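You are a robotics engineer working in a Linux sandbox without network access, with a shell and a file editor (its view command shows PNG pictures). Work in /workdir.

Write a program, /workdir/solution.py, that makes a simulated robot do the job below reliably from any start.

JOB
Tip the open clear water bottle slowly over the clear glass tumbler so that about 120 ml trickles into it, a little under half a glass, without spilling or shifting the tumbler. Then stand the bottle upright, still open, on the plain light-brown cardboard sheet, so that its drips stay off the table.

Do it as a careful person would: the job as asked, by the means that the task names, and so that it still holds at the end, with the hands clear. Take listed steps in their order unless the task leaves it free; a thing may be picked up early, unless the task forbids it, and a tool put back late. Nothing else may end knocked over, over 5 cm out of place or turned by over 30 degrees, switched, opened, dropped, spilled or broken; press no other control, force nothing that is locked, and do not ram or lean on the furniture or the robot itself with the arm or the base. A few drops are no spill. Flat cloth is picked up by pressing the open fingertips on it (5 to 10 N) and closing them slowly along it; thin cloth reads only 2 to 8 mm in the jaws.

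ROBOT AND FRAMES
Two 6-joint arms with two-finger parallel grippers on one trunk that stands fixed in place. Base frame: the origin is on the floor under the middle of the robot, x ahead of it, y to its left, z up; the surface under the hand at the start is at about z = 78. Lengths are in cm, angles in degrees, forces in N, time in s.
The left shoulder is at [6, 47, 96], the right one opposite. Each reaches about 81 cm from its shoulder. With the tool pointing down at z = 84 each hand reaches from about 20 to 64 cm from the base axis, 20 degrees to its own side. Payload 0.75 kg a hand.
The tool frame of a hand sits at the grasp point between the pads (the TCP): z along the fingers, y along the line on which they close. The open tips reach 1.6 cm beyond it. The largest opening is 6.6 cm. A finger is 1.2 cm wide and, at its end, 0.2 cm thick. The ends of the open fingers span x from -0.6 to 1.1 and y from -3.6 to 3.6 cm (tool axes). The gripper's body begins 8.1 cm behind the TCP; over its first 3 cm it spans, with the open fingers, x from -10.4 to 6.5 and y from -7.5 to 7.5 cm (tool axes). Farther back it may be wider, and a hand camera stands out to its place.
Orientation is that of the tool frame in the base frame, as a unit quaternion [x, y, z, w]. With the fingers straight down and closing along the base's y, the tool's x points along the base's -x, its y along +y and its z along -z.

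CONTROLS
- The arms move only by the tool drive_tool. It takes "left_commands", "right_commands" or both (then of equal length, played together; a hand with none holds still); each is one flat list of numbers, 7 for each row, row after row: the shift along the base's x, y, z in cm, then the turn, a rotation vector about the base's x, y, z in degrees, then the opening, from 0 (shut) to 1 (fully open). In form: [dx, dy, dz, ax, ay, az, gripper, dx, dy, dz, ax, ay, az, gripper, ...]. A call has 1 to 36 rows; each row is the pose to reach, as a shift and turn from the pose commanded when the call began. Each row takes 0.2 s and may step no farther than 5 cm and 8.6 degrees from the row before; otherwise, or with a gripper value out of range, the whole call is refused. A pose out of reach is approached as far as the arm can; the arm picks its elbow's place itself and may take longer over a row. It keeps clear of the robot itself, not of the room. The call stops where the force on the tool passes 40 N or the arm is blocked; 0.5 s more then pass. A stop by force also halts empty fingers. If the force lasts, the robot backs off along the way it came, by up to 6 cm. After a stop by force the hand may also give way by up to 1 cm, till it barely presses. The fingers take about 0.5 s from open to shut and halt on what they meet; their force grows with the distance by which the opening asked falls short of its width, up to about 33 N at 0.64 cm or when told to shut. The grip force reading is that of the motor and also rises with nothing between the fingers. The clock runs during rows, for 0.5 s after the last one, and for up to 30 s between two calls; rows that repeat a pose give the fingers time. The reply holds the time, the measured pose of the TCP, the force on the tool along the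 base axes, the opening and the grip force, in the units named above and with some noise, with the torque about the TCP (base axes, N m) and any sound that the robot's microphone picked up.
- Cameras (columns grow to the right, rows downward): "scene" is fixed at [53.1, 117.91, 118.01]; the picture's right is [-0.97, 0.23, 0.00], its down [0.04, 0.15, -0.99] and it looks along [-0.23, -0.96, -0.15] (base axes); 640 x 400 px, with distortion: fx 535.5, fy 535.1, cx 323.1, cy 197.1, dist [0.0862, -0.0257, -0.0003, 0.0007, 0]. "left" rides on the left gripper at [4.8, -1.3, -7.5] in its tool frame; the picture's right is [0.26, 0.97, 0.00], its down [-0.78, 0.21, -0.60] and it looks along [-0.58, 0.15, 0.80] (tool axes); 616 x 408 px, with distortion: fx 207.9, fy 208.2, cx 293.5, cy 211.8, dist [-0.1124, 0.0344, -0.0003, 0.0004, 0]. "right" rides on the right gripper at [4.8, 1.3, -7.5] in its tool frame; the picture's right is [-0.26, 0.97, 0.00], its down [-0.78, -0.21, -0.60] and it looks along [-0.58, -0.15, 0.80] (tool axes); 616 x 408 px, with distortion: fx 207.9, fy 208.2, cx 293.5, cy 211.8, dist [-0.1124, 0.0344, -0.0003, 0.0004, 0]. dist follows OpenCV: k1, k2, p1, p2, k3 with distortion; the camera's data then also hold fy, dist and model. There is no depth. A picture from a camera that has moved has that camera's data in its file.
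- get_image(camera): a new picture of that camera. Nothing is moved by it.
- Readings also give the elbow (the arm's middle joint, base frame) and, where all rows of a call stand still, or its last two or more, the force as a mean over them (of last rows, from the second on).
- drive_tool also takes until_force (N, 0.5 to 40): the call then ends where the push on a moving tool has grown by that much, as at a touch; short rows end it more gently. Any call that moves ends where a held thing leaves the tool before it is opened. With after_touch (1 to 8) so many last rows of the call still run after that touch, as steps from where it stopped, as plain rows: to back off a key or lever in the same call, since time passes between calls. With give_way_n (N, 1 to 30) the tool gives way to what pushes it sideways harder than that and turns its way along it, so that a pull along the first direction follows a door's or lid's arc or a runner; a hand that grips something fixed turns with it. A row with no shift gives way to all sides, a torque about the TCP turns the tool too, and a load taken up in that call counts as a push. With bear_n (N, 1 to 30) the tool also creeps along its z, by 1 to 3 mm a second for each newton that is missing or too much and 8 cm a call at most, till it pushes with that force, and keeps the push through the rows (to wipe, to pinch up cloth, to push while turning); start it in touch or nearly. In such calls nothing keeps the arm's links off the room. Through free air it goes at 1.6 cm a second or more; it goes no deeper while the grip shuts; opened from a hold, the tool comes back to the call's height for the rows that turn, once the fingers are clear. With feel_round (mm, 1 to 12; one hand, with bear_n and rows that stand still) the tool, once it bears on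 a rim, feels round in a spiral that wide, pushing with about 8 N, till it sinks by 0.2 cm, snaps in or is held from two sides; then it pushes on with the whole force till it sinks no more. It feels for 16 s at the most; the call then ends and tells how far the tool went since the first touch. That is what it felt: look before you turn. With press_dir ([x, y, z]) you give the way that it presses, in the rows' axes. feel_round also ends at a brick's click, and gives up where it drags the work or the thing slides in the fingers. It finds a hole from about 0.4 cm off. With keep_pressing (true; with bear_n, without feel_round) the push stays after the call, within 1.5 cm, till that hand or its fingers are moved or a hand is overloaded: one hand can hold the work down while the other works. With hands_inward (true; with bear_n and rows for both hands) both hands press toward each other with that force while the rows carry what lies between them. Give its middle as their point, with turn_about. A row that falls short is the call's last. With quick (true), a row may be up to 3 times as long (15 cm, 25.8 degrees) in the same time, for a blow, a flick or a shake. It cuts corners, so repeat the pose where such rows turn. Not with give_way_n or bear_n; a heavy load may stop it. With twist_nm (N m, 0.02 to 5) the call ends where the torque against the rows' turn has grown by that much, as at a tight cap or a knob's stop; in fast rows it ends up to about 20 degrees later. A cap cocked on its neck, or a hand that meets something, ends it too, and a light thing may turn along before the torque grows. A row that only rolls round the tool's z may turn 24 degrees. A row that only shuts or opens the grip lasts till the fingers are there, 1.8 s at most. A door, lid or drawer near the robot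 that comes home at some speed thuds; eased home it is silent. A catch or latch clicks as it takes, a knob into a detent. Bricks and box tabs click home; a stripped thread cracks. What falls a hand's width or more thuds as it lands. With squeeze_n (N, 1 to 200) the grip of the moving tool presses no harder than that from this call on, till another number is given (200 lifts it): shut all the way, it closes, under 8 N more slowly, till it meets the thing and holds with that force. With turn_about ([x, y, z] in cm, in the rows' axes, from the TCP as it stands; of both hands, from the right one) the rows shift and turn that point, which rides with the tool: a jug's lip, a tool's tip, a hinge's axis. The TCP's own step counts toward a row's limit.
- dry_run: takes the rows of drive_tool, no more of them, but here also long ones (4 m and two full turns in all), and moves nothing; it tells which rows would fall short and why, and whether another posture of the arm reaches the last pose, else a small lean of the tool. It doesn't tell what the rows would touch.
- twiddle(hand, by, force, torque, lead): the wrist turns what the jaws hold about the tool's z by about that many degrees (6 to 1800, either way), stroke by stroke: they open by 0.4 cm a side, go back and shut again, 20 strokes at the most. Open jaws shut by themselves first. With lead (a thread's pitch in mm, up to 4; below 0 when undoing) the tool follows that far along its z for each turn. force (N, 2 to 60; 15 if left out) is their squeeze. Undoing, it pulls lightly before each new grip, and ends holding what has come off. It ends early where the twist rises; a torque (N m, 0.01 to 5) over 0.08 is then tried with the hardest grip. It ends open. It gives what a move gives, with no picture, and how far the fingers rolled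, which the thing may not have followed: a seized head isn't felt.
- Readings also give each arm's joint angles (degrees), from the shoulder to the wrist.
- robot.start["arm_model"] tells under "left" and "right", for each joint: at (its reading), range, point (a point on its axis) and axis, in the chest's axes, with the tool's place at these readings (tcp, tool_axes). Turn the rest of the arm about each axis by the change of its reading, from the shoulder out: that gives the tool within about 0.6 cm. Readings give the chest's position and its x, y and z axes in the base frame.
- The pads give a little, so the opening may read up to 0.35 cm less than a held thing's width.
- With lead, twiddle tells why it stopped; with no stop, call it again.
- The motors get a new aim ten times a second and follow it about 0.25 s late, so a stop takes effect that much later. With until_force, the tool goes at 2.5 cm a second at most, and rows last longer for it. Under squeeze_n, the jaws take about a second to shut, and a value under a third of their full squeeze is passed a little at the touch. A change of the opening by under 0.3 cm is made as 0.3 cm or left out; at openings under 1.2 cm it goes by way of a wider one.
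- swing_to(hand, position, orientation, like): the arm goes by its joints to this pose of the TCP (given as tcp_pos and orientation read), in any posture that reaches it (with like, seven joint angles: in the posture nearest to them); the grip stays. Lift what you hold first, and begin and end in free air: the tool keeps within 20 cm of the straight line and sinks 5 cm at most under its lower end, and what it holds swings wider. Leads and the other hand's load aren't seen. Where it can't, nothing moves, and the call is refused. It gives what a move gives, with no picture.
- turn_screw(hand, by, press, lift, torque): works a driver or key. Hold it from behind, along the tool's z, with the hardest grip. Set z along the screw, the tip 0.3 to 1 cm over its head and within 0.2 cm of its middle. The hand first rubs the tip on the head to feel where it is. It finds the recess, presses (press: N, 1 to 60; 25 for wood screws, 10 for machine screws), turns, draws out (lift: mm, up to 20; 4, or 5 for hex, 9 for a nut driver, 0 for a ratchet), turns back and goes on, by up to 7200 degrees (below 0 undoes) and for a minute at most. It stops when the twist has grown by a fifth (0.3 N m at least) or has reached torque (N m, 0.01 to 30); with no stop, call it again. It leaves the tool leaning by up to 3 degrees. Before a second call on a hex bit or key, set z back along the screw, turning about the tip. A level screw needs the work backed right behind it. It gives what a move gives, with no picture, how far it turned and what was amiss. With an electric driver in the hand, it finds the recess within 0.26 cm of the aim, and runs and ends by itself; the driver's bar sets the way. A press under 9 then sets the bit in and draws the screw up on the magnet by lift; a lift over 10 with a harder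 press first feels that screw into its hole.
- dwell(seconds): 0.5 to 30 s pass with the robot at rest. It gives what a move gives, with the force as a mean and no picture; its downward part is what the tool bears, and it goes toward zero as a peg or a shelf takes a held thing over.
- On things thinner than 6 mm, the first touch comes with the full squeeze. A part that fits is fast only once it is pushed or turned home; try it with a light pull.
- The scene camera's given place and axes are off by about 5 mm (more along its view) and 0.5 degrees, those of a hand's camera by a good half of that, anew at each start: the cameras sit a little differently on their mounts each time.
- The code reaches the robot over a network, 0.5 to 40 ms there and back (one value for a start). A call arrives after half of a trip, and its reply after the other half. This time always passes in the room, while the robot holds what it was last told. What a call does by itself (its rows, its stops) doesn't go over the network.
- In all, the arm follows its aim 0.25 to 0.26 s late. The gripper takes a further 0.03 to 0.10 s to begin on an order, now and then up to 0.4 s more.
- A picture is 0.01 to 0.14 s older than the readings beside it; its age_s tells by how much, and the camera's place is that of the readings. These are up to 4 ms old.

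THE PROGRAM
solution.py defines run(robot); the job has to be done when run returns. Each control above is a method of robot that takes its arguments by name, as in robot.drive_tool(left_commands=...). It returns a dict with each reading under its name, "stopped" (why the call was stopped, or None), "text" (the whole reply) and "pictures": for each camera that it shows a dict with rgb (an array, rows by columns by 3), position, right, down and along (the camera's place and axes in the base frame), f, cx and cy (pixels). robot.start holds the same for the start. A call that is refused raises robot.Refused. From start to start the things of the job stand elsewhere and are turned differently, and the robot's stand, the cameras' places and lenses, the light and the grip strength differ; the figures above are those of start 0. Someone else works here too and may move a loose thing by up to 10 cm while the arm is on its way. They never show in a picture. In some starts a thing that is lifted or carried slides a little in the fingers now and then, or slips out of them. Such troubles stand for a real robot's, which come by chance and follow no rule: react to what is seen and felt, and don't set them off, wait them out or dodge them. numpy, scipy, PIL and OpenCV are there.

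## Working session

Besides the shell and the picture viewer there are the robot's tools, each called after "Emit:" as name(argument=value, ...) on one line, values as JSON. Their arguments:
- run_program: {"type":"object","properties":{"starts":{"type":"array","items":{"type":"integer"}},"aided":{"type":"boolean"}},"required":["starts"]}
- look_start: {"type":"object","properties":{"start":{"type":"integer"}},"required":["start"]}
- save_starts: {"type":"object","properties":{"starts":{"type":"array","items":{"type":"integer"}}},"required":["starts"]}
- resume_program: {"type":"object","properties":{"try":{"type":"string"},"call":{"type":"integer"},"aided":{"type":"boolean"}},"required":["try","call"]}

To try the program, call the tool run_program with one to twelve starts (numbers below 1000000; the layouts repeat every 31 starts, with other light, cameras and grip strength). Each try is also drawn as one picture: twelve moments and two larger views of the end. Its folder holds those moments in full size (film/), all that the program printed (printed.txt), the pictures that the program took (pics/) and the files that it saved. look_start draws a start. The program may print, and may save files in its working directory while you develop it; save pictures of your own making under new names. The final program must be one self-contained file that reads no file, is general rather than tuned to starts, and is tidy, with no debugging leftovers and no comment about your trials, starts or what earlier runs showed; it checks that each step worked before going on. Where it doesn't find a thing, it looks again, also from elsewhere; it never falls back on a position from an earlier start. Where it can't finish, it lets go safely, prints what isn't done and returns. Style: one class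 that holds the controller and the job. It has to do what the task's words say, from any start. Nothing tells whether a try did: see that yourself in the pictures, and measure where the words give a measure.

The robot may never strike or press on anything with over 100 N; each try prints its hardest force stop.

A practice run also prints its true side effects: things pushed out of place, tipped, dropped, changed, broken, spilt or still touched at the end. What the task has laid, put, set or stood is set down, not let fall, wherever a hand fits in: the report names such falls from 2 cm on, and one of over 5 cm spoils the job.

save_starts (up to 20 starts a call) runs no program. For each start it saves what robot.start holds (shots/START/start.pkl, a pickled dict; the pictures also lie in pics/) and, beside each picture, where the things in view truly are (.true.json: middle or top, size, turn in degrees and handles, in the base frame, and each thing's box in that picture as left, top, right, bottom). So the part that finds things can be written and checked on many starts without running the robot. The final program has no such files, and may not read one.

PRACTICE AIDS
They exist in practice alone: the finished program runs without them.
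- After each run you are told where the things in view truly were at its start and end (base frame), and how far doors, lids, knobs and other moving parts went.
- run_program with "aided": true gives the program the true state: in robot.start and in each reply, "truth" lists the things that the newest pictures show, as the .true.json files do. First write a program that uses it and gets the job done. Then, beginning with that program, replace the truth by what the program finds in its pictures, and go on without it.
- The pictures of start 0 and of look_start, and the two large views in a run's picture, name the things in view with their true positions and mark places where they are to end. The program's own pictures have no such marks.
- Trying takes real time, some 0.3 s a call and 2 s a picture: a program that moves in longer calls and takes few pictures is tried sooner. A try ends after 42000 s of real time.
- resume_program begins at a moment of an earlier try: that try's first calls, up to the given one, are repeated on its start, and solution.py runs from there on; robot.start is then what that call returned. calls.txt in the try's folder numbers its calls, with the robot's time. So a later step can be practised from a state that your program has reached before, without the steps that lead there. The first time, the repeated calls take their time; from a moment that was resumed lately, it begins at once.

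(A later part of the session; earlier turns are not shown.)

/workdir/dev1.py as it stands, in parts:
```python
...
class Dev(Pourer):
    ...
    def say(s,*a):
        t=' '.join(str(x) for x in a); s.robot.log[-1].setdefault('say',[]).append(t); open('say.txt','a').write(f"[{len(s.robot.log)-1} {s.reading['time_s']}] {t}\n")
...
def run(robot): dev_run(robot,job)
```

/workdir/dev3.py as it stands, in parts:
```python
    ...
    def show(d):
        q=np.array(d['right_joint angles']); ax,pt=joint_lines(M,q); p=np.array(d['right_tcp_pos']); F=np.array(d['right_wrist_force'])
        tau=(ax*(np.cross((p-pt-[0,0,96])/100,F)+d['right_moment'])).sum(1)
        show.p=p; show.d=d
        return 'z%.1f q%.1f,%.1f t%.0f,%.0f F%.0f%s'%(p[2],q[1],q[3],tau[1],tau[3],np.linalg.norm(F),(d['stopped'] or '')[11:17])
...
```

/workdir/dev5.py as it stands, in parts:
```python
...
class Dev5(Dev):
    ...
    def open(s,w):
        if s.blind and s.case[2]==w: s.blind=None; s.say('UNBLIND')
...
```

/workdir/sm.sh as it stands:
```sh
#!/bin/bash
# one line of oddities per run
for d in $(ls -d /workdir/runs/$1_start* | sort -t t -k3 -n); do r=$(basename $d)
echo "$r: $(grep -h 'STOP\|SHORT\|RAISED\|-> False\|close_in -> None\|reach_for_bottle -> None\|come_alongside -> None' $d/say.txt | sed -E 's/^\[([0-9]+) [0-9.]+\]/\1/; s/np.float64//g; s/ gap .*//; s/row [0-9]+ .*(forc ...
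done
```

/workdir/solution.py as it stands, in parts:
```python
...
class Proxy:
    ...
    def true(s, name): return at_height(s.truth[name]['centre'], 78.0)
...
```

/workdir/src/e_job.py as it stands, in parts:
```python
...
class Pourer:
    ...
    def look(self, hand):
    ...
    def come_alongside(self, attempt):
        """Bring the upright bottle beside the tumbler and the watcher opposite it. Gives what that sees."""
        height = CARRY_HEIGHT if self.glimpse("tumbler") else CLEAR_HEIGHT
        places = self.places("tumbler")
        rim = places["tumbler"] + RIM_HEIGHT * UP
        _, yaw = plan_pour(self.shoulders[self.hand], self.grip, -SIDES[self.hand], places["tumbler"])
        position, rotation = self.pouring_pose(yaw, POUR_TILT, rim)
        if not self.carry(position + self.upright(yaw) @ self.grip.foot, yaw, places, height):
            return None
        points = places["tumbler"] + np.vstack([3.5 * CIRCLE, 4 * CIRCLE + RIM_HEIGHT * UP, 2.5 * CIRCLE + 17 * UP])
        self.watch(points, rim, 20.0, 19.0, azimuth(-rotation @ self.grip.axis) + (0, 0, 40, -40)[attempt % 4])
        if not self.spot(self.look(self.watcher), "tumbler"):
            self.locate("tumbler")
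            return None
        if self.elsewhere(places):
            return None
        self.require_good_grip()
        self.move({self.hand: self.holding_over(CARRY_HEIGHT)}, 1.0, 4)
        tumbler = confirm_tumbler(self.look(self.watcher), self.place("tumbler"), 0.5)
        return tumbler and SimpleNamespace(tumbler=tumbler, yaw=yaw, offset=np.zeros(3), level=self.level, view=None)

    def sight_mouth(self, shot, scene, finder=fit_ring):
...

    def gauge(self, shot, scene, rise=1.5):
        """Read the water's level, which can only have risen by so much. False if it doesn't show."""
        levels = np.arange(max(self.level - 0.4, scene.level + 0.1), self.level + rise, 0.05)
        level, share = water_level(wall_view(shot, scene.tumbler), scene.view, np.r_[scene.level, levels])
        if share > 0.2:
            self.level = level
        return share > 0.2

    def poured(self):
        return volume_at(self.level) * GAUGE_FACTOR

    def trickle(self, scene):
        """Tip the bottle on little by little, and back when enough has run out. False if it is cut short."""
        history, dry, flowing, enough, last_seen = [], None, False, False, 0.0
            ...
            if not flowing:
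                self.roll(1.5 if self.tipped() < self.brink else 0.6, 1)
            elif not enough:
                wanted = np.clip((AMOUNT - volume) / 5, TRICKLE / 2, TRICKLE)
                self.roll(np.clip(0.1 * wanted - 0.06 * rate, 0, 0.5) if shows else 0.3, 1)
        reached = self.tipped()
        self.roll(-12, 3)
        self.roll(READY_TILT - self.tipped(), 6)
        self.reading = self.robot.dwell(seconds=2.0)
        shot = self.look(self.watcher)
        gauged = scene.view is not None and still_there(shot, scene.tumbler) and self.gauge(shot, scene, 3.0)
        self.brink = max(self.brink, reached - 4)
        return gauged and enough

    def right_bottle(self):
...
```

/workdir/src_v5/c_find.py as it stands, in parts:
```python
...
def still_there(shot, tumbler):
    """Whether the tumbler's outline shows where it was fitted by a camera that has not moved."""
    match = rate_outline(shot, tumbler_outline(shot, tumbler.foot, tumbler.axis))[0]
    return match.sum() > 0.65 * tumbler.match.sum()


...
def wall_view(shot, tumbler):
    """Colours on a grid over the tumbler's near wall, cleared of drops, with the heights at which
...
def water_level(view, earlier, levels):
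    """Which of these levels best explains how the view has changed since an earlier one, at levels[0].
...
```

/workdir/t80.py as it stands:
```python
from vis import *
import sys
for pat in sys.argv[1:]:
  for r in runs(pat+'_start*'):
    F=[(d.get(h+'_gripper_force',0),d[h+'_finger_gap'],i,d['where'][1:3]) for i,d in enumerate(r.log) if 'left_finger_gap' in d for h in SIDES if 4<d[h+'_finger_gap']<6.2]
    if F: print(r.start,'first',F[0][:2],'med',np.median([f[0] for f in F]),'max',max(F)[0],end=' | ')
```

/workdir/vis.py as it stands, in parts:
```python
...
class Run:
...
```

```bash
cd /workdir; for r in 027 028 029; do python3 t42.py $r | grep -E "start(94|62|35|181|159|137|116|101|93) "; done; cat t42.py; python3 t80.py 027; cat t24.py
```

```text
027_start101 TAKE 40s:5.6/-0.2,0.3/-0 44s:5.63/1.6,0.8/-1 87s:5.51/2.1,0.8/-4 POUR 175s:5.48/2.5,1.0/-5
027_start116 TAKE 42s:5.62/-0.1,0.1/-0 91s:5.64/0.5,0.3/-4 POUR 147s:5.62/0.8,0.5/-8 169s:5.62/1.3,0.7/-10
027_start93 TAKE 30s:5.57/-0.2,0.2/-0 46s:5.42/0.4,-0.2/-1 POUR 139s:5.39/0.8,-0.2/-0 142s:5.39/1.3,-0.1/-0 157s:5.39/2.5,0.1/-0
027_start94 TAKE 31s:5.59/-0.1,0.2/0 53s:5.52/0.1,0.2/-3 75s:5.52/1.6,0.6/-12 RAISED 84s:5.5/2.0,0.9/-17 110s:4.82/2.9,1.8/-44 RAISED
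028_start137 TAKE 30s:5.58/-0.2,0.2/-0 53s:5.55/0.5,0.1/-7 POUR
028_start35 TAKE 32s:5.63/-0.1,0.1/0 POUR
028_start62 TAKE 31s:5.57/0.0,0.1/1 47s:5.47/0.3,-0.0/-2 70s:5.38/1.2,-0.4/-5 POUR 167s:5.22/1.6,-0.7/-8
028_start94 TAKE 39s:5.59/-0.1,0.2/0 85s:5.52/0.2,0.1/-5 POUR 140s:5.52/0.4,0.2/-9 149s:5.5/1.1,0.4/-12
029_start159 TAKE 33s:5.58/-0.2,0.0/0 44s:5.54/0.2,0.1/-3 54s:5.54/0.6,0.2/-5 RAISED TAKE 161s:5.58/-0.3,0.4/0 167s:5.58/3.2,1.3/2 RAISED 167s:5.58/4.2,2.2/-8 171s:3.94/5.6,2.9/-12 RAISED TAKE 220s:5.64/-0.3,0.4/-0 235s:5.54/0.2,0.4/-4 240s:5.54/0.9,0.5/-7 245s:5.54/1.5,0.7/-9 RAISED TAKE 334s:5.58/-0.2,0.3/0 POUR 463s:5.54/0.5,0.4/-4
029_start181 TAKE 32s:5.62/-0.1,0.2/-0 37s:5.59/0.0,0.1/-4 50s:5.59/0.3,0.1/-8 73s:5.61/0.6,0.2/-12 RAISED 92s:5.59/0.9,0.3/-15 TAKE 164s:5.5/-0.2,-0.1/-0 187s:5.35/0.5,-0.5/-3 POUR 305s:5.33/1.0,-0.5/-6
029_start94 TAKE 41s:5.59/-0.2,0.1/0 46s:5.57/2.0,0.7/-1 85s:5.52/3.3,1.1/-5 RAISED TAKE 190s:5.54/-0.2,0.2/0 221s:5.5/0.3,0.3/-4 POUR
import re,glob,sys
for p in sys.argv[1:]:
  for f in sorted(glob.glob(f'/workdir/runs/{p}_start*/say.txt')):
    out=[];last=None
    for l in open(f):
        m=re.match(r'\[(\d+) ([\d.]+)\] measure_grip +-> (\w+) \w+ gap ([\d.]+) grip \[(.*?)\] \[(.*?)\]',l)
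        if 'trickle ' in l: out.append('POUR')
        if 'close_in' in l: out.append('TAKE'); last=None
        if 'RAISED' in l and out[-1]!='RAISED': out.append('RAISED')
        if m:
            g=[float(x) for x in m.group(5).split()]; s=float(m.group(6).split()[1])
            if last is None or abs(s-last[1])>2.5 or abs(g[0]-last[0])>.35: out.append(f"{float(m.group(2)):.0f}s:{m.group(4)}/{g[0]},{g[2]}/{s:.0f}"); last=(g[0],s)
    print(f.split('/')[3],' '.join(out))
93 first (20.2, 5.57) med 20.6 max 21.6 | 94 first (18.0, 5.59) med 18.35 max 21.7 | 95 first (15.5, 5.68) med 15.6 max 17.5 | 98 first (19.2, 5.64) med 18.9 max 20.0 | 101 first (17.6, 5.6) med 18.4 max 19.6 | 102 first (18.2, 5.67) med 18.95 max 19.9 | 103 first (17.7, 5.66) med 17.8 max 18.6 | 104 first (17.3, 5.78) med 18.4 max 19.3 | 105 first (16.7, 5.64) med 16.8 max 17.9 | 109 first (18.4, 5.67) med 18.4 max 19.4 | 110 first (18.2, 5.64) med 18.2 max 19.3 | 116 first (16.5, 5.62) med 16.7 max 17.7 | from vis import *
import sys
r=Run(sys.argv[1]); h=sys.argv[2]
for i in range(int(sys.argv[3]),int(sys.argv[4])):
    d=r.log[i]
    if d['call']!='drive_tool': continue
    c=np.array(d['kw'].get(h+'_commands',[0]*7)).reshape(-1,7)
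    print(i,d['time_s'],len(c),c[-1,:3],'pos',np.array(d[h+'_tcp_pos']),'F',np.array(d[h+'_wrist_force']),'J',np.round(d[h+'_joint angles'],1),'STOP' if d['stopped'] else '')
```

```bash
cd /workdir; cat > t87.py <<'E'
from vis import *
import sys
r=Run(sys.argv[1]); h=sys.argv[2]
for a,b in zip(sys.argv[3::2],sys.argv[4::2]):
  for i in range(int(a),int(b)):
    d=r.log[i]
    if d['call']!='drive_tool': continue
    c=np.array(d['kw'].get(h+'_commands',[0]*7)).reshape(-1,7); t=r.log[i+1]['T']['water bottle']
    print(i,d['time_s'],len(c),np.round(c[-1,:3],1),'z',d[h+'_tcp_pos'][2],'Fz',d[h+'_wrist_force'][2],'grip',d[h+'_gripper_force'],d[h+'_finger_gap'],'bz',t['centre'][2] if r.log[i+1]['call']=='get_image' else '','STOP' if d['stopped'] else '')
  print()
E
python3 t87.py 037_start116 left 38 57 124 137 188 200 252 267
```

```text
38 41.1 4 [0. 0. 0.] z 87.93 Fz 6.9 grip 13.2 5.69 bz 88.7 
40 42.2 2 [0. 0. 1.] z 87.93 Fz -1.3 grip 12.9 5.69 bz  
41 43.1 2 [-0.  0.  1.] z 87.93 Fz -6.1 grip 13.6 5.69 bz  
42 44.0 2 [0. 0. 1.] z 87.93 Fz -14.2 grip 13.0 5.69 bz  
43 45.1 3 [-1.1  1.  -0.3] z 88.01 Fz -11.2 grip 12.2 5.69 bz 88.7 
45 46.4 3 [-1.1  1.  -0. ] z 88.04 Fz -10.4 grip 13.0 5.69 bz 88.7 
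47 47.7 3 [-1.2  1.   0.1] z 88.02 Fz -10.9 grip 12.6 5.69 bz 88.7 
49 49.0 3 [-1.3  0.7  0. ] z 88.06 Fz -12.0 grip 12.7 5.69 bz 88.7 
51 50.7 3 [ 0.2 -0.   1.8] z 89.73 Fz -2.8 grip 12.4 5.71 bz 88.7 
53 52.2 3 [0.4 0.1 2.6] z 92.0 Fz -9.6 grip 11.7 5.78 bz  
54 53.6 4 [0.5 0.2 2.1] z 92.72 Fz -14.3 grip 12.1 5.71 bz  
55 54.7 3 [0.  0.  1.3] z 94.03 Fz -13.6 grip 11.7 5.71 bz 90.7 

124 125.1 4 [0. 0. 0.] z 88.02 Fz 4.7 grip 12.7 5.71 bz 88.7 
126 126.2 2 [0. 0. 1.] z 88.0 Fz 0.3 grip 12.8 5.71 bz  
127 127.1 2 [ 0. -0.  1.] z 88.01 Fz -5.3 grip 12.9 5.69 bz  
128 128.0 2 [ 0. -0.  1.] z 88.04 Fz -9.3 grip 13.4 5.69 bz  
129 128.9 2 [-0.1 -0.   1. ] z 88.06 Fz -14.9 grip 12.8 5.69 bz  
130 130.1 3 [-1.4  0.6 -0.3] z 88.09 Fz -14.2 grip 12.9 5.69 bz 88.7 
132 131.8 3 [ 0.2 -0.   1.8] z 90.58 Fz -5.4 grip 12.7 5.71 bz 88.7 
134 133.8 3 [0.1 0.2 2.6] z 93.13 Fz -8.4 grip 12.5 5.64 bz  
135 135.5 3 [0.1 0.3 1.8] z 94.58 Fz -10.7 grip 12.3 4.75 bz 88.7 

188 193.0 4 [0. 0. 0.] z 88.02 Fz 5.3 grip 13.7 5.71 bz 88.7 
190 194.1 2 [0. 0. 1.] z 88.03 Fz -1.7 grip 13.0 5.69 bz  
191 195.0 2 [-0.  0.  1.] z 88.04 Fz -9.9 grip 13.0 5.69 bz  
192 195.9 2 [ 0. -0.  1.] z 88.04 Fz -12.3 grip 12.9 5.69 bz  
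193 197.2 3 [-1.3  0.7 -0.2] z 88.08 Fz -11.3 grip 12.7 5.69 bz 88.7 
195 198.5 3 [0.3 0.  1.8] z 88.44 Fz -15.6 grip 13.1 5.69 bz  
196 199.6 3 [0.5 0.1 1.4] z 89.32 Fz -13.2 grip 13.0 5.69 bz 89.9 
198 201.4 3 [0.1 0.  2.3] z 92.97 Fz -7.0 grip 12.7 5.74 bz 88.7 

252 259.2 4 [0. 0. 0.] z 88.33 Fz 4.9 grip 13.1 5.69 bz 88.7 
254 260.3 2 [0. 0. 1.] z 88.34 Fz -4.1 grip 13.1 5.69 bz  
255 261.2 2 [ 0. -0.  1.] z 88.35 Fz -6.3 grip 13.3 5.69 bz  
256 262.1 2 [ 0. -0.  1.] z 88.36 Fz -10.2 grip 12.7 5.69 bz  
257 263.1 2 [ 0.1 -0.   1. ] z 88.39 Fz -14.1 grip 13.4 5.69 bz  
258 264.2 3 [-1.3  0.7 -0.3] z 88.42 Fz -13.8 grip 13.1 5.69 bz 88.7 
260 265.4 3 [-1.5  0.  -0.3] z 88.43 Fz -14.5 grip 13.3 5.69 bz 88.7 
262 266.7 3 [ 0.2 -0.1  1.8] z 89.5 Fz -14.8 grip 13.4 5.69 bz 89.8 
264 268.0 3 [0.3 0.  2.4] z 91.46 Fz -14.7 grip 12.8 5.69 bz  
265 269.2 3 [0.2 0.2 1.2] z 92.71 Fz -15.1 grip 12.7 5.69 bz 93.0 
```

```bash
cd /workdir; python3 - <<'E'
p='src/e_job.py'; s=open(p).read()
old=s[s.index('    def gauge(self'):s.index('    def poured(self')]
new='''    def gauge(self, shot, scene, rise=1.5):
        """Read the water's level, which can only have risen by so much. False if it doesn't show.
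        A splash may pass for it, so a reading counts only if it is near to the one before."""
        levels = np.arange(scene.level + 0.1, self.level + rise, 0.05)
        level, share = water_level(wall_view(shot, scene.tumbler), scene.view, np.r_[scene.level, levels])
        if share < 0.2:
            return False
        steady, scene.last_reading = abs(level - scene.last_reading) < 0.7, level
        if steady:
            self.level = level
        return steady

'''
s=s.replace(old,new)
old='''        return tumbler and SimpleNamespace(tumbler=tumbler, yaw=yaw, offset=np.zeros(3), level=self.level, view=None)
'''
new='''        return tumbler and SimpleNamespace(tumbler=tumbler, yaw=yaw, offset=np.zeros(3), view=None,
                                           level=self.level, last_reading=self.level)
'''
assert old in s; s=s.replace(old,new)
old='''        self.reading = self.robot.dwell(seconds=2.0)
        shot = self.look(self.watcher)
        gauged = scene.view is not None and still_there(shot, scene.tumbler) and self.gauge(shot, scene, 3.0)
        self.brink = max(self.brink, reached - 4)
        return gauged and enough
'''
new='''        self.brink = max(self.brink, reached - 4)
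        return scene.view is not None and self.gauge_at_rest(scene) and enough
'''
assert old in s; s=s.replace(old,new)
old='''    def poured(self):'''
new='''    def gauge_at_rest(self, scene):
        """Let the water settle and read its level anew."""
        self.reading = self.robot.dwell(seconds=2.0)
        shots = (self.look(self.watcher) for _ in range(3))
        return any(still_there(shot, scene.tumbler) and self.gauge(shot, scene, 3.0) for shot in shots)

    def poured(self):'''
s=s.replace(old,new)
open(p,'w').write(s)
E
cat dev5.py | head -40; cat dev6.py; python3 t73.py 032
```

```text
# pretend that a thing has been moved: its estimate is wrong, and it is not looked at, until a given moment
CASES={(25,5):('bottle',(5,-7),'reach'),(46,10):('sheet',(7,-6),'locate'),(53,-7):('tumbler',(6,6),'lifted'),(42,-3):('tumbler',(-2,-9),'watch'),
       (45,8):('sheet',(7,-6),'locate'),(42,2):('sheet',(3,9),'carry'),(50,4):('tumbler',(8,3),'aim'),(49,0):('bottle',(3,1),'close')}
class Dev5(Dev):
    blind=None
    def survey(s,n):
        Pourer.survey(s,n)
        if s.hand is None:
            s.case=CASES[min(CASES,key=lambda k:apart(k,s.robot.true('water bottle')))]; print(s.case); s.blind=s.case[0]; s.state[SLOTS[s.blind]]+=s.case[1]
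    def open(s,w):
        if s.blind and s.case[2]==w: s.blind=None; s.say('UNBLIND')
    def spot(s,shot,name): return True if name==s.blind else Pourer.spot(s,shot,name)
    def reach_for_bottle(s): s.open('reach'); return Pourer.reach_for_bottle(s)
    def close_in(s,y): s.open('close'); return Pourer.close_in(s,y)
    def come_alongside(s,a): s.open('lifted'); return Pourer.come_alongside(s,a)
    def watch(s,p,t,d,e,*a):
        if e>0: s.open('watch'); s.open('aim')
        return Pourer.watch(s,p,t,d,e,*a)
    def carry(s,*a):
        if s.filled(): s.open('carry')
        return Pourer.carry(s,*a)
    def seek(s,n,*a):
        if n=='sheet': s.open('locate')
        return Pourer.seek(s,n,*a)
def job(r):
    P=Dev5(r)
    try: P.run()
    finally: print(P.hand,'t',P.reading['time_s'],'calls',len(r.log),'stops',sum(bool(d.get('stopped')) for d in r.log))
# pretend once that the bottle has slid, while it is tipped beside the tumbler and the watcher is low
class Dev6(Dev):
    faked=False
    def require_good_grip(s):
        if not s.faked and s.tipped()>40:
            s.faked=True; raise Setback('pretended slide')
        Pourer.require_good_grip(s)
def job(r):
    P=Dev6(r)
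    try: P.run()
    finally: print(P.hand,'t',P.reading['time_s'],'calls',len(r.log),'stops',sum(bool(d.get('stopped')) for d in r.log))
```

View /workdir/view/a.png

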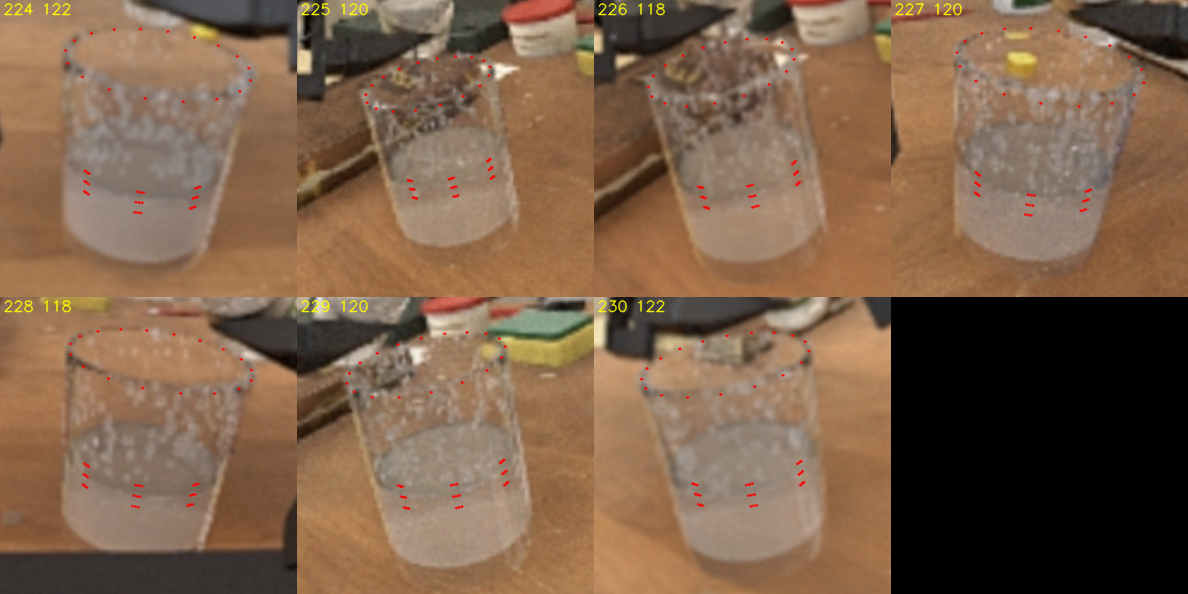

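```bash
cd /workdir; cat build.sh; cat > dev8.py <<'E'
# pretend once that the gauge has read far too much (only where the bottle starts nearer than x = 58)
class Dev8(Dev):
    faked=None
    def gauge(s,shot,scene,*a):
        shows=Dev.gauge(s,shot,scene,*a)
        if s.faked is None: s.faked=0 if s.robot.start['truth'] and s.x0<58 else 99
        if not a and s.faked<3 and s.level>s.when:
            s.faked+=1; s.level=scene.last_reading=5.0; s.say('FAKE')
        if a: s.faked=99
        return shows
def job(r):
    P=Dev8(r); b=r.true('water bottle'); P.x0=b[0]; P.when=(1.7,2.6,3.3)[int(abs(b[1])*7)%3]; print('when',P.when,'x',b[0])
    try: P.run()
    finally: print(P.hand,'t',P.reading['time_s'],'calls',len(r.log),'stops',sum(bool(d.get('stopped')) for d in r.log))
E
sed -i "s/0 if s.robot.start\['truth'\] and s.x0<58/0 if s.x0<58/" dev8.py; ./build.sh dev1.py dev8.py; tail -20 solution.py; python3 -c "import ast;ast.parse(open('solution.py').read())"
```

```text
#!/bin/bash
# build.sh [dev file]
cd /workdir
if [ -z "$1" ]; then cat src/[a-z]_*.py > solution.py; else cat src/[a-z]_*.py devlib.py "$@" > solution.py; fi
python3 -c "import ast;ast.parse(open('solution.py').read())" && wc -l solution.py
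1714 solution.py
        s.say(f"  tilt {tilt(ax):.1f} ({b.get('tilt')}) wet {wet:.3f} level {s.level:.2f} {shows} vol {s.poured():.0f} rate {rate:.1f} lip {lip_of(ft,ax)+scene.offset-scene.tumbler.point} off {scene.offset}")
def job(r):
    P=Dev(r)
    try: P.run()
    finally: print(P.hand,'t',P.reading['time_s'],'calls',len(r.log),'stops',sum(bool(d.get('stopped')) for d in r.log))
def run(robot): dev_run(robot,job)
# pretend once that the gauge has read far too much (only where the bottle starts nearer than x = 58)
class Dev8(Dev):
    faked=None
    def gauge(s,shot,scene,*a):
        shows=Dev.gauge(s,shot,scene,*a)
        if s.faked is None: s.faked=0 if s.x0<58 else 99
        if not a and s.faked<3 and s.level>s.when:
            s.faked+=1; s.level=scene.last_reading=5.0; s.say('FAKE')
        if a: s.faked=99
        return shows
def job(r):
    P=Dev8(r); b=r.true('water bottle'); P.x0=b[0]; P.when=(1.7,2.6,3.3)[int(abs(b[1])*7)%3]; print('when',P.when,'x',b[0])
    try: P.run()
    finally: print(P.hand,'t',P.reading['time_s'],'calls',len(r.log),'stops',sum(bool(d.get('stopped')) for d in r.log))
```

Emit:
run_program(starts=[116,224,177,47,28,94,56,12], aided=true)

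```text
start 116: the program ran to its end; ended at 206 s after 288 calls; force stops 0; side effects: none; picture: runs/038_start116/film.png
truly, at the start (base frame, cm): water bottle middle [61.0, -4.0, 88.6], turned 164.0 degrees; tumbler middle [41.2, 22.0, 82.6], turned 23.0 degrees; packing board middle [41.5, -13.0, 78.1], turned -105.0 degrees
truly, at the end (base frame, cm): water bottle middle [41.1, -12.5, 88.9], turned 130.0 degrees; tumbler middle [41.2, 22.0, 82.6], turned 23.0 degrees; packing board middle [41.5, -13.0, 78.1], turned -105.0 degrees; kitchen scale tare button middle [59.4, -27.5, 79.9], slid to -0.0 (shut 0.0, open 0.2)
truly, parts that move: kitchen scale tare button slides from 0 (shut) to 2 (open) mm: -0 at the start, -0 to -0 on the way, -0 at the end; spray bottle trigger turns from 0 (shut) to 20 (open) degrees: -0 at the start, -0 to -0 on the way, -0 at the end; middle table drawer slides from 0 (shut) to 330 (open) mm: 0 at the start, 0 to 0 on the way, 0 at the end; poetry book cover turns from 0 (shut) to 180 (open) degrees: -0 at the start, -0 to -0 on the way, -0 at the end; desk fan speed dial turns from 0 (shut) to 120 (open) degrees: 0 at the start, 0 to 0 on the way, 0 at the end; left table drawer slides from 0 (shut) to 330 (open) mm: 0 at the start, 0 to 0 on the way, 0 at the end
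when 2.6 x 61.0
trickle True 120 ml; Poured about 120 ml; the bottle stands on the sheet.
left t 206.3 calls 289 stops 0

start 224: the program ran to its end; ended at 190 s after 273 calls; force stops 0; side effects: none; picture: runs/038_start224/film.png
truly, at the start (base frame, cm): water bottle middle [45.5, -3.4, 88.6], turned 151.0 degrees; tumbler middle [31.5, 9.0, 82.6], turned -51.0 degrees; packing board middle [36.4, -28.1, 78.1], turned -65.0 degrees; kitchen scale tare button middle [54.4, -32.5, 79.9], slid to -0.0 (shut 0.0, open 0.2); kitchen scale middle [63.0, -27.0, 78.9], turned -90.0 degrees; middle table drawer middle [44.8, -12.5, 65.7], slid to 0.0 (shut 0.0, open 33.0)
truly, at the end (base frame, cm): water bottle middle [36.9, -27.6, 88.9], turned 126.0 degrees; tumbler middle [31.5, 9.0, 82.6], turned -51.0 degrees; packing board middle [36.4, -28.1, 78.1], turned -65.0 degrees; kitchen scale tare button middle [54.4, -32.5, 79.9], slid to -0.0 (shut 0.0, open 0.2)
truly, parts that move: kitchen scale tare button slides from 0 (shut) to 2 (open) mm: -0 at the start, -0 to -0 on the way, -0 at the end; middle table drawer slides from 0 (shut) to 330 (open) mm: 0 at the start, 0 to 0 on the way, 0 at the end; poetry book cover turns from 0 (shut) to 180 (open) degrees: -0 at the start, -0 to -0 on the way, -0 at the end; spray bottle trigger turns from 0 (shut) to 20 (open) degrees: -0 at the start, -0 to -0 on the way, -0 at the end; left table drawer slides from 0 (shut) to 330 (open) mm: 0 at the start, 0 to 0 on the way, 0 at the end
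when 3.3 x 45.5
trickle True 79 ml; trickle True 118 ml; Poured about 118 ml; the bottle stands on the sheet.
right t 190.4 calls 274 stops 0

start 177: the program ran to its end; ended at 197 s after 286 calls; force stops 0; side effects: none; picture: runs/038_start177/film.png
truly, at the start (base frame, cm): water bottle middle [49.9, 4.0, 88.6], turned 108.0 degrees; tumbler middle [33.0, 7.7, 82.6], turned -149.0 degrees; packing board middle [34.0, -21.0, 78.1], turned 170.0 degrees; kitchen scale tare button middle [54.4, -27.5, 79.9], slid to -0.0 (shut 0.0, open 0.2); kitchen scale middle [63.0, -22.0, 78.9], turned -90.0 degrees; index card middle [55.5, -40.0, 78.0], turned -85.0 degrees
truly, at the end (base frame, cm): water bottle middle [31.8, -20.6, 88.9], turned 115.0 degrees; tumbler middle [33.0, 7.7, 82.6], turned -149.0 degrees; packing board middle [34.0, -21.0, 78.1], turned 170.0 degrees; kitchen scale tare button middle [54.4, -27.5, 79.9], slid to -0.0 (shut 0.0, open 0.2)
truly, parts that move: kitchen scale tare button slides from 0 (shut) to 2 (open) mm: -0 at the start, -0 to -0 on the way, -0 at the end; poetry book cover turns from 0 (shut) to 180 (open) degrees: -0 at the start, -0 to -0 on the way, -0 at the end; middle table drawer slides from 0 (shut) to 330 (open) mm: 0 at the start, 0 to 0 on the way, 0 at the end; left table drawer slides from 0 (shut) to 330 (open) mm: 0 at the start, 0 to 0 on the way, 0 at the end; spray bottle trigger turns from 0 (shut) to 20 (open) degrees: -0 at the start, -0 to -0 on the way, -0 at the end; desk fan speed dial turns from 0 (shut) to 120 (open) degrees: 0 at the start, 0 to 0 on the way, 0 at the end
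when 2.6 x 49.9
trickle True 60 ml; trickle True 120 ml; Poured about 120 ml; the bottle stands on the sheet.
left t 196.7 calls 287 stops 0

start 47: the program ran to its end; ended at 231 s after 329 calls; force stops 0; side effects: none; picture: runs/038_start47/film.png
truly, at the start (base frame, cm): water bottle middle [55.4, 5.7, 88.6], turned 5.0 degrees; tumbler middle [53.8, 17.7, 82.6], turned -78.0 degrees; packing board middle [39.1, -25.3, 78.1], turned 107.0 degrees; kitchen scale tare button middle [54.4, -27.5, 79.9], slid to -0.0 (shut 0.0, open 0.2); kitchen scale middle [63.0, -22.0, 78.9], turned -90.0 degrees; index card middle [55.5, -40.0, 78.0], turned -85.0 degrees
truly, at the end (base frame, cm): water bottle middle [37.7, -21.4, 88.9], turned -62.0 degrees; tumbler middle [53.8, 17.7, 82.6], turned -78.0 degrees; packing board middle [39.1, -25.3, 78.1], turned 107.0 degrees; kitchen scale tare button middle [54.4, -27.5, 79.9], slid to -0.0 (shut 0.0, open 0.2); kitchen scale middle [63.0, -22.0, 78.9], turned -90.0 degrees
truly, parts that move: kitchen scale tare button slides from 0 (shut) to 2 (open) mm: -0 at the start, -0 to -0 on the way, -0 at the end; poetry book cover turns from 0 (shut) to 180 (open) degrees: -0 at the start, -0 to -0 on the way, -0 at the end; middle table drawer slides from 0 (shut) to 330 (open) mm: 0 at the start, 0 to 0 on the way, 0 at the end; spray bottle trigger turns from 0 (shut) to 20 (open) degrees: -0 at the start, -0 to -0 on the way, -0 at the end; desk fan speed dial turns from 0 (shut) to 120 (open) degrees: 0 at the start, 0 to 0 on the way, 0 at the end; desk fan vanes turns from 0 (shut) to 180 (open) degrees: -0 at the start, -0 to -0 on the way, -0 at the end; left table drawer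 slides from 0 (shut) to 330 (open) mm: 0 at the start, 0 to 0 on the way, 0 at the end; right table drawer slides from 0 (shut) to 330 (open) mm: 0 at the start, 0 to 0 on the way, 0 at the end
when 1.7 x 55.4
trickle True 52 ml; trickle True 114 ml; Poured about 114 ml; the bottle stands on the sheet.
left t 230.9 calls 330 stops 0

start 28: the program ran to its end; ended at 187 s after 260 calls; force stops 0; side effects: none; picture: runs/038_start28/film.png
truly, at the start (base frame, cm): water bottle middle [55.3, -5.6, 88.6], turned -23.0 degrees; tumbler middle [52.2, 6.9, 82.6], turned -76.0 degrees; packing board middle [40.5, -20.0, 78.1], turned 78.0 degrees; kitchen scale middle [63.0, -22.0, 78.9], turned -90.0 degrees
truly, at the end (base frame, cm): water bottle middle [39.6, -20.2, 88.9], turned -47.0 degrees; tumbler middle [52.2, 6.9, 82.6], turned -76.0 degrees; packing board middle [40.5, -20.0, 78.1], turned 78.0 degrees; kitchen scale tare button middle [54.4, -27.5, 79.9], slid to -0.0 (shut 0.0, open 0.2)
truly, parts that move: kitchen scale tare button slides from 0 (shut) to 2 (open) mm: -0 at the start, -0 to -0 on the way, -0 at the end; poetry book cover turns from 0 (shut) to 180 (open) degrees: -0 at the start, -0 to -0 on the way, -0 at the end; spray bottle trigger turns from 0 (shut) to 20 (open) degrees: -0 at the start, -0 to -0 on the way, -0 at the end; middle table drawer slides from 0 (shut) to 330 (open) mm: 0 at the start, 0 to 0 on the way, 0 at the end; ink pad lid turns from 0 (shut) to 180 (open) degrees: 180 at the start, 180 to 180 on the way, 180 at the end; desk fan speed dial turns from 0 (shut) to 120 (open) degrees: 0 at the start, 0 to 0 on the way, 0 at the end; desk fan vanes turns from 0 (shut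) to 180 (open) degrees: -0 at the start, -0 to -0 on the way, -0 at the end
when 1.7 x 55.3
trickle True 26 ml; trickle True 124 ml; Poured about 124 ml; the bottle stands on the sheet.
right t 186.6 calls 261 stops 0

start 94: the program ran to its end; ended at 217 s after 319 calls; force stops 0; side effects: none; picture: runs/038_start94/film.png
truly, at the start (base frame, cm): water bottle middle [50.2, -1.0, 88.6], turned -68.0 degrees; tumbler middle [51.6, 15.2, 82.6], turned 117.0 degrees; packing board middle [42.9, -23.6, 78.1], turned -68.0 degrees
truly, at the end (base frame, cm): water bottle middle [40.9, -19.8, 88.9], turned -109.0 degrees; tumbler middle [51.6, 15.2, 82.6], turned 117.0 degrees; packing board middle [42.9, -23.6, 78.1], turned -68.0 degrees; kitchen scale tare button middle [59.4, -32.5, 79.9], slid to -0.0 (shut 0.0, open 0.2)
truly, parts that move: middle table drawer slides from 0 (shut) to 330 (open) mm: 0 at the start, 0 to 0 on the way, 0 at the end; poetry book cover turns from 0 (shut) to 180 (open) degrees: -0 at the start, -0 to -0 on the way, -0 at the end; left table drawer slides from 0 (shut) to 330 (open) mm: 0 at the start, 0 to 0 on the way, 0 at the end; kitchen scale tare button slides from 0 (shut) to 2 (open) mm: -0 at the start, -0 to -0 on the way, -0 at the end; spray bottle trigger turns from 0 (shut) to 20 (open) degrees: -0 at the start, -0 to -0 on the way, -0 at the end; desk fan vanes turns from 0 (shut) to 180 (open) degrees: -0 at the start, -0 to -0 on the way, -0 at the end; desk fan speed dial turns from 0 (shut) to 120 (open) degrees: 0 at the start, 0 to 0 on the way, 0 at the end
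when 2.6 x 50.2
trickle True 61 ml; trickle True 122 ml; Poured about 122 ml; the bottle stands on the sheet.
left t 217.0 calls 320 stops 0

start 56: the program ran to its end; ended at 193 s after 280 calls; force stops 0; side effects: none; picture: runs/038_start56/film.png
truly, at the start (base frame, cm): water bottle middle [49.1, 0.4, 88.6], turned -50.0 degrees; tumbler middle [27.8, 14.5, 82.6], turned -54.0 degrees; packing board middle [34.0, -11.0, 78.1], turned -92.0 degrees; kitchen scale tare button middle [49.4, -27.5, 79.9], slid to -0.0 (shut 0.0, open 0.2); poetry book cover middle [58.0, 36.6, 81.1], turned to -0.0 degrees (shut 0.0, open 180.0); lid middle [58.0, 0.0, 78.6], turned -90.0 degrees; book middle [58.0, 36.2, 79.5], turned -90.0 degrees; kitchen scale middle [58.0, -22.0, 78.9], turned -90.0 degrees; middle table drawer middle [39.8, -7.5, 65.7], slid to 0.0 (shut 0.0, open 33.0)
truly, at the end (base frame, cm): water bottle middle [33.6, -11.2, 88.9], turned -39.0 degrees; tumbler middle [27.8, 14.5, 82.6], turned -54.0 degrees; packing board middle [34.0, -11.0, 78.1], turned -92.0 degrees; kitchen scale tare button middle [49.4, -27.5, 79.9], slid to -0.0 (shut 0.0, open 0.2); index card middle [50.5, -40.0, 78.0], turned -85.0 degrees
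truly, parts that move: kitchen scale tare button slides from 0 (shut) to 2 (open) mm: -0 at the start, -0 to -0 on the way, -0 at the end; poetry book cover turns from 0 (shut) to 180 (open) degrees: -0 at the start, -0 to -0 on the way, -0 at the end; middle table drawer slides from 0 (shut) to 330 (open) mm: 0 at the start, 0 to 0 on the way, 0 at the end; spray bottle trigger turns from 0 (shut) to 20 (open) degrees: -0 at the start, -0 to -0 on the way, -0 at the end; left table drawer slides from 0 (shut) to 330 (open) mm: 0 at the start, 0 to 0 on the way, 0 at the end; desk fan speed dial turns from 0 (shut) to 120 (open) degrees: 0 at the start, 0 to 0 on the way, 0 at the end
when 3.3 x 49.1
trickle True 81 ml; trickle True 120 ml; Poured about 120 ml; the bottle stands on the sheet.
left t 193.4 calls 281 stops 0

start 12: the program ran to its end; ended at 448 s after 536 calls; force stops 0; side effects: none; picture: runs/038_start12/film.png
truly, at the start (base frame, cm): water bottle middle [38.7, 6.7, 88.6], turned 86.0 degrees; tumbler middle [61.5, 9.0, 82.6], turned -18.0 degrees; packing board middle [42.6, -16.6, 78.1], turned -69.0 degrees
truly, at the end (base frame, cm): water bottle middle [42.1, -14.7, 88.9], turned 137.0 degrees; tumbler middle [61.5, 9.0, 82.6], turned -18.0 degrees; packing board middle [42.6, -16.6, 78.1], turned -69.0 degrees; kitchen scale tare button middle [59.4, -27.5, 79.9], slid to -0.0 (shut 0.0, open 0.2)
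truly, parts that move: kitchen scale tare button slides from 0 (shut) to 2 (open) mm: -0 at the start, -0 to -0 on the way, -0 at the end; poetry book cover turns from 0 (shut) to 180 (open) degrees: -0 at the start, -0 to -0 on the way, -0 at the end; left table drawer slides from 0 (shut) to 330 (open) mm: 0 at the start, 0 to 0 on the way, 0 at the end; middle table drawer slides from 0 (shut) to 330 (open) mm: 0 at the start, 0 to 0 on the way, 0 at the end; spray bottle trigger turns from 0 (shut) to 20 (open) degrees: -0 at the start, -0 to -0 on the way, -0 at the end; desk fan speed dial turns from 0 (shut) to 120 (open) degrees: 0 at the start, 0 to 0 on the way, 0 at the end; desk fan vanes turns from 0 (shut) to 180 (open) degrees: -0 at the start, -0 to -0 on the way, -0 at the end
when 2.6 x 38.7
trickle True 60 ml; Starting anew: the bottle has slid in the fingers.
Starting anew: the bottle has slid in the fingers.
trickle True 118 ml; Poured about 118 ml; the bottle stands on the sheet.
left t 448.0 calls 537 stops 0
```

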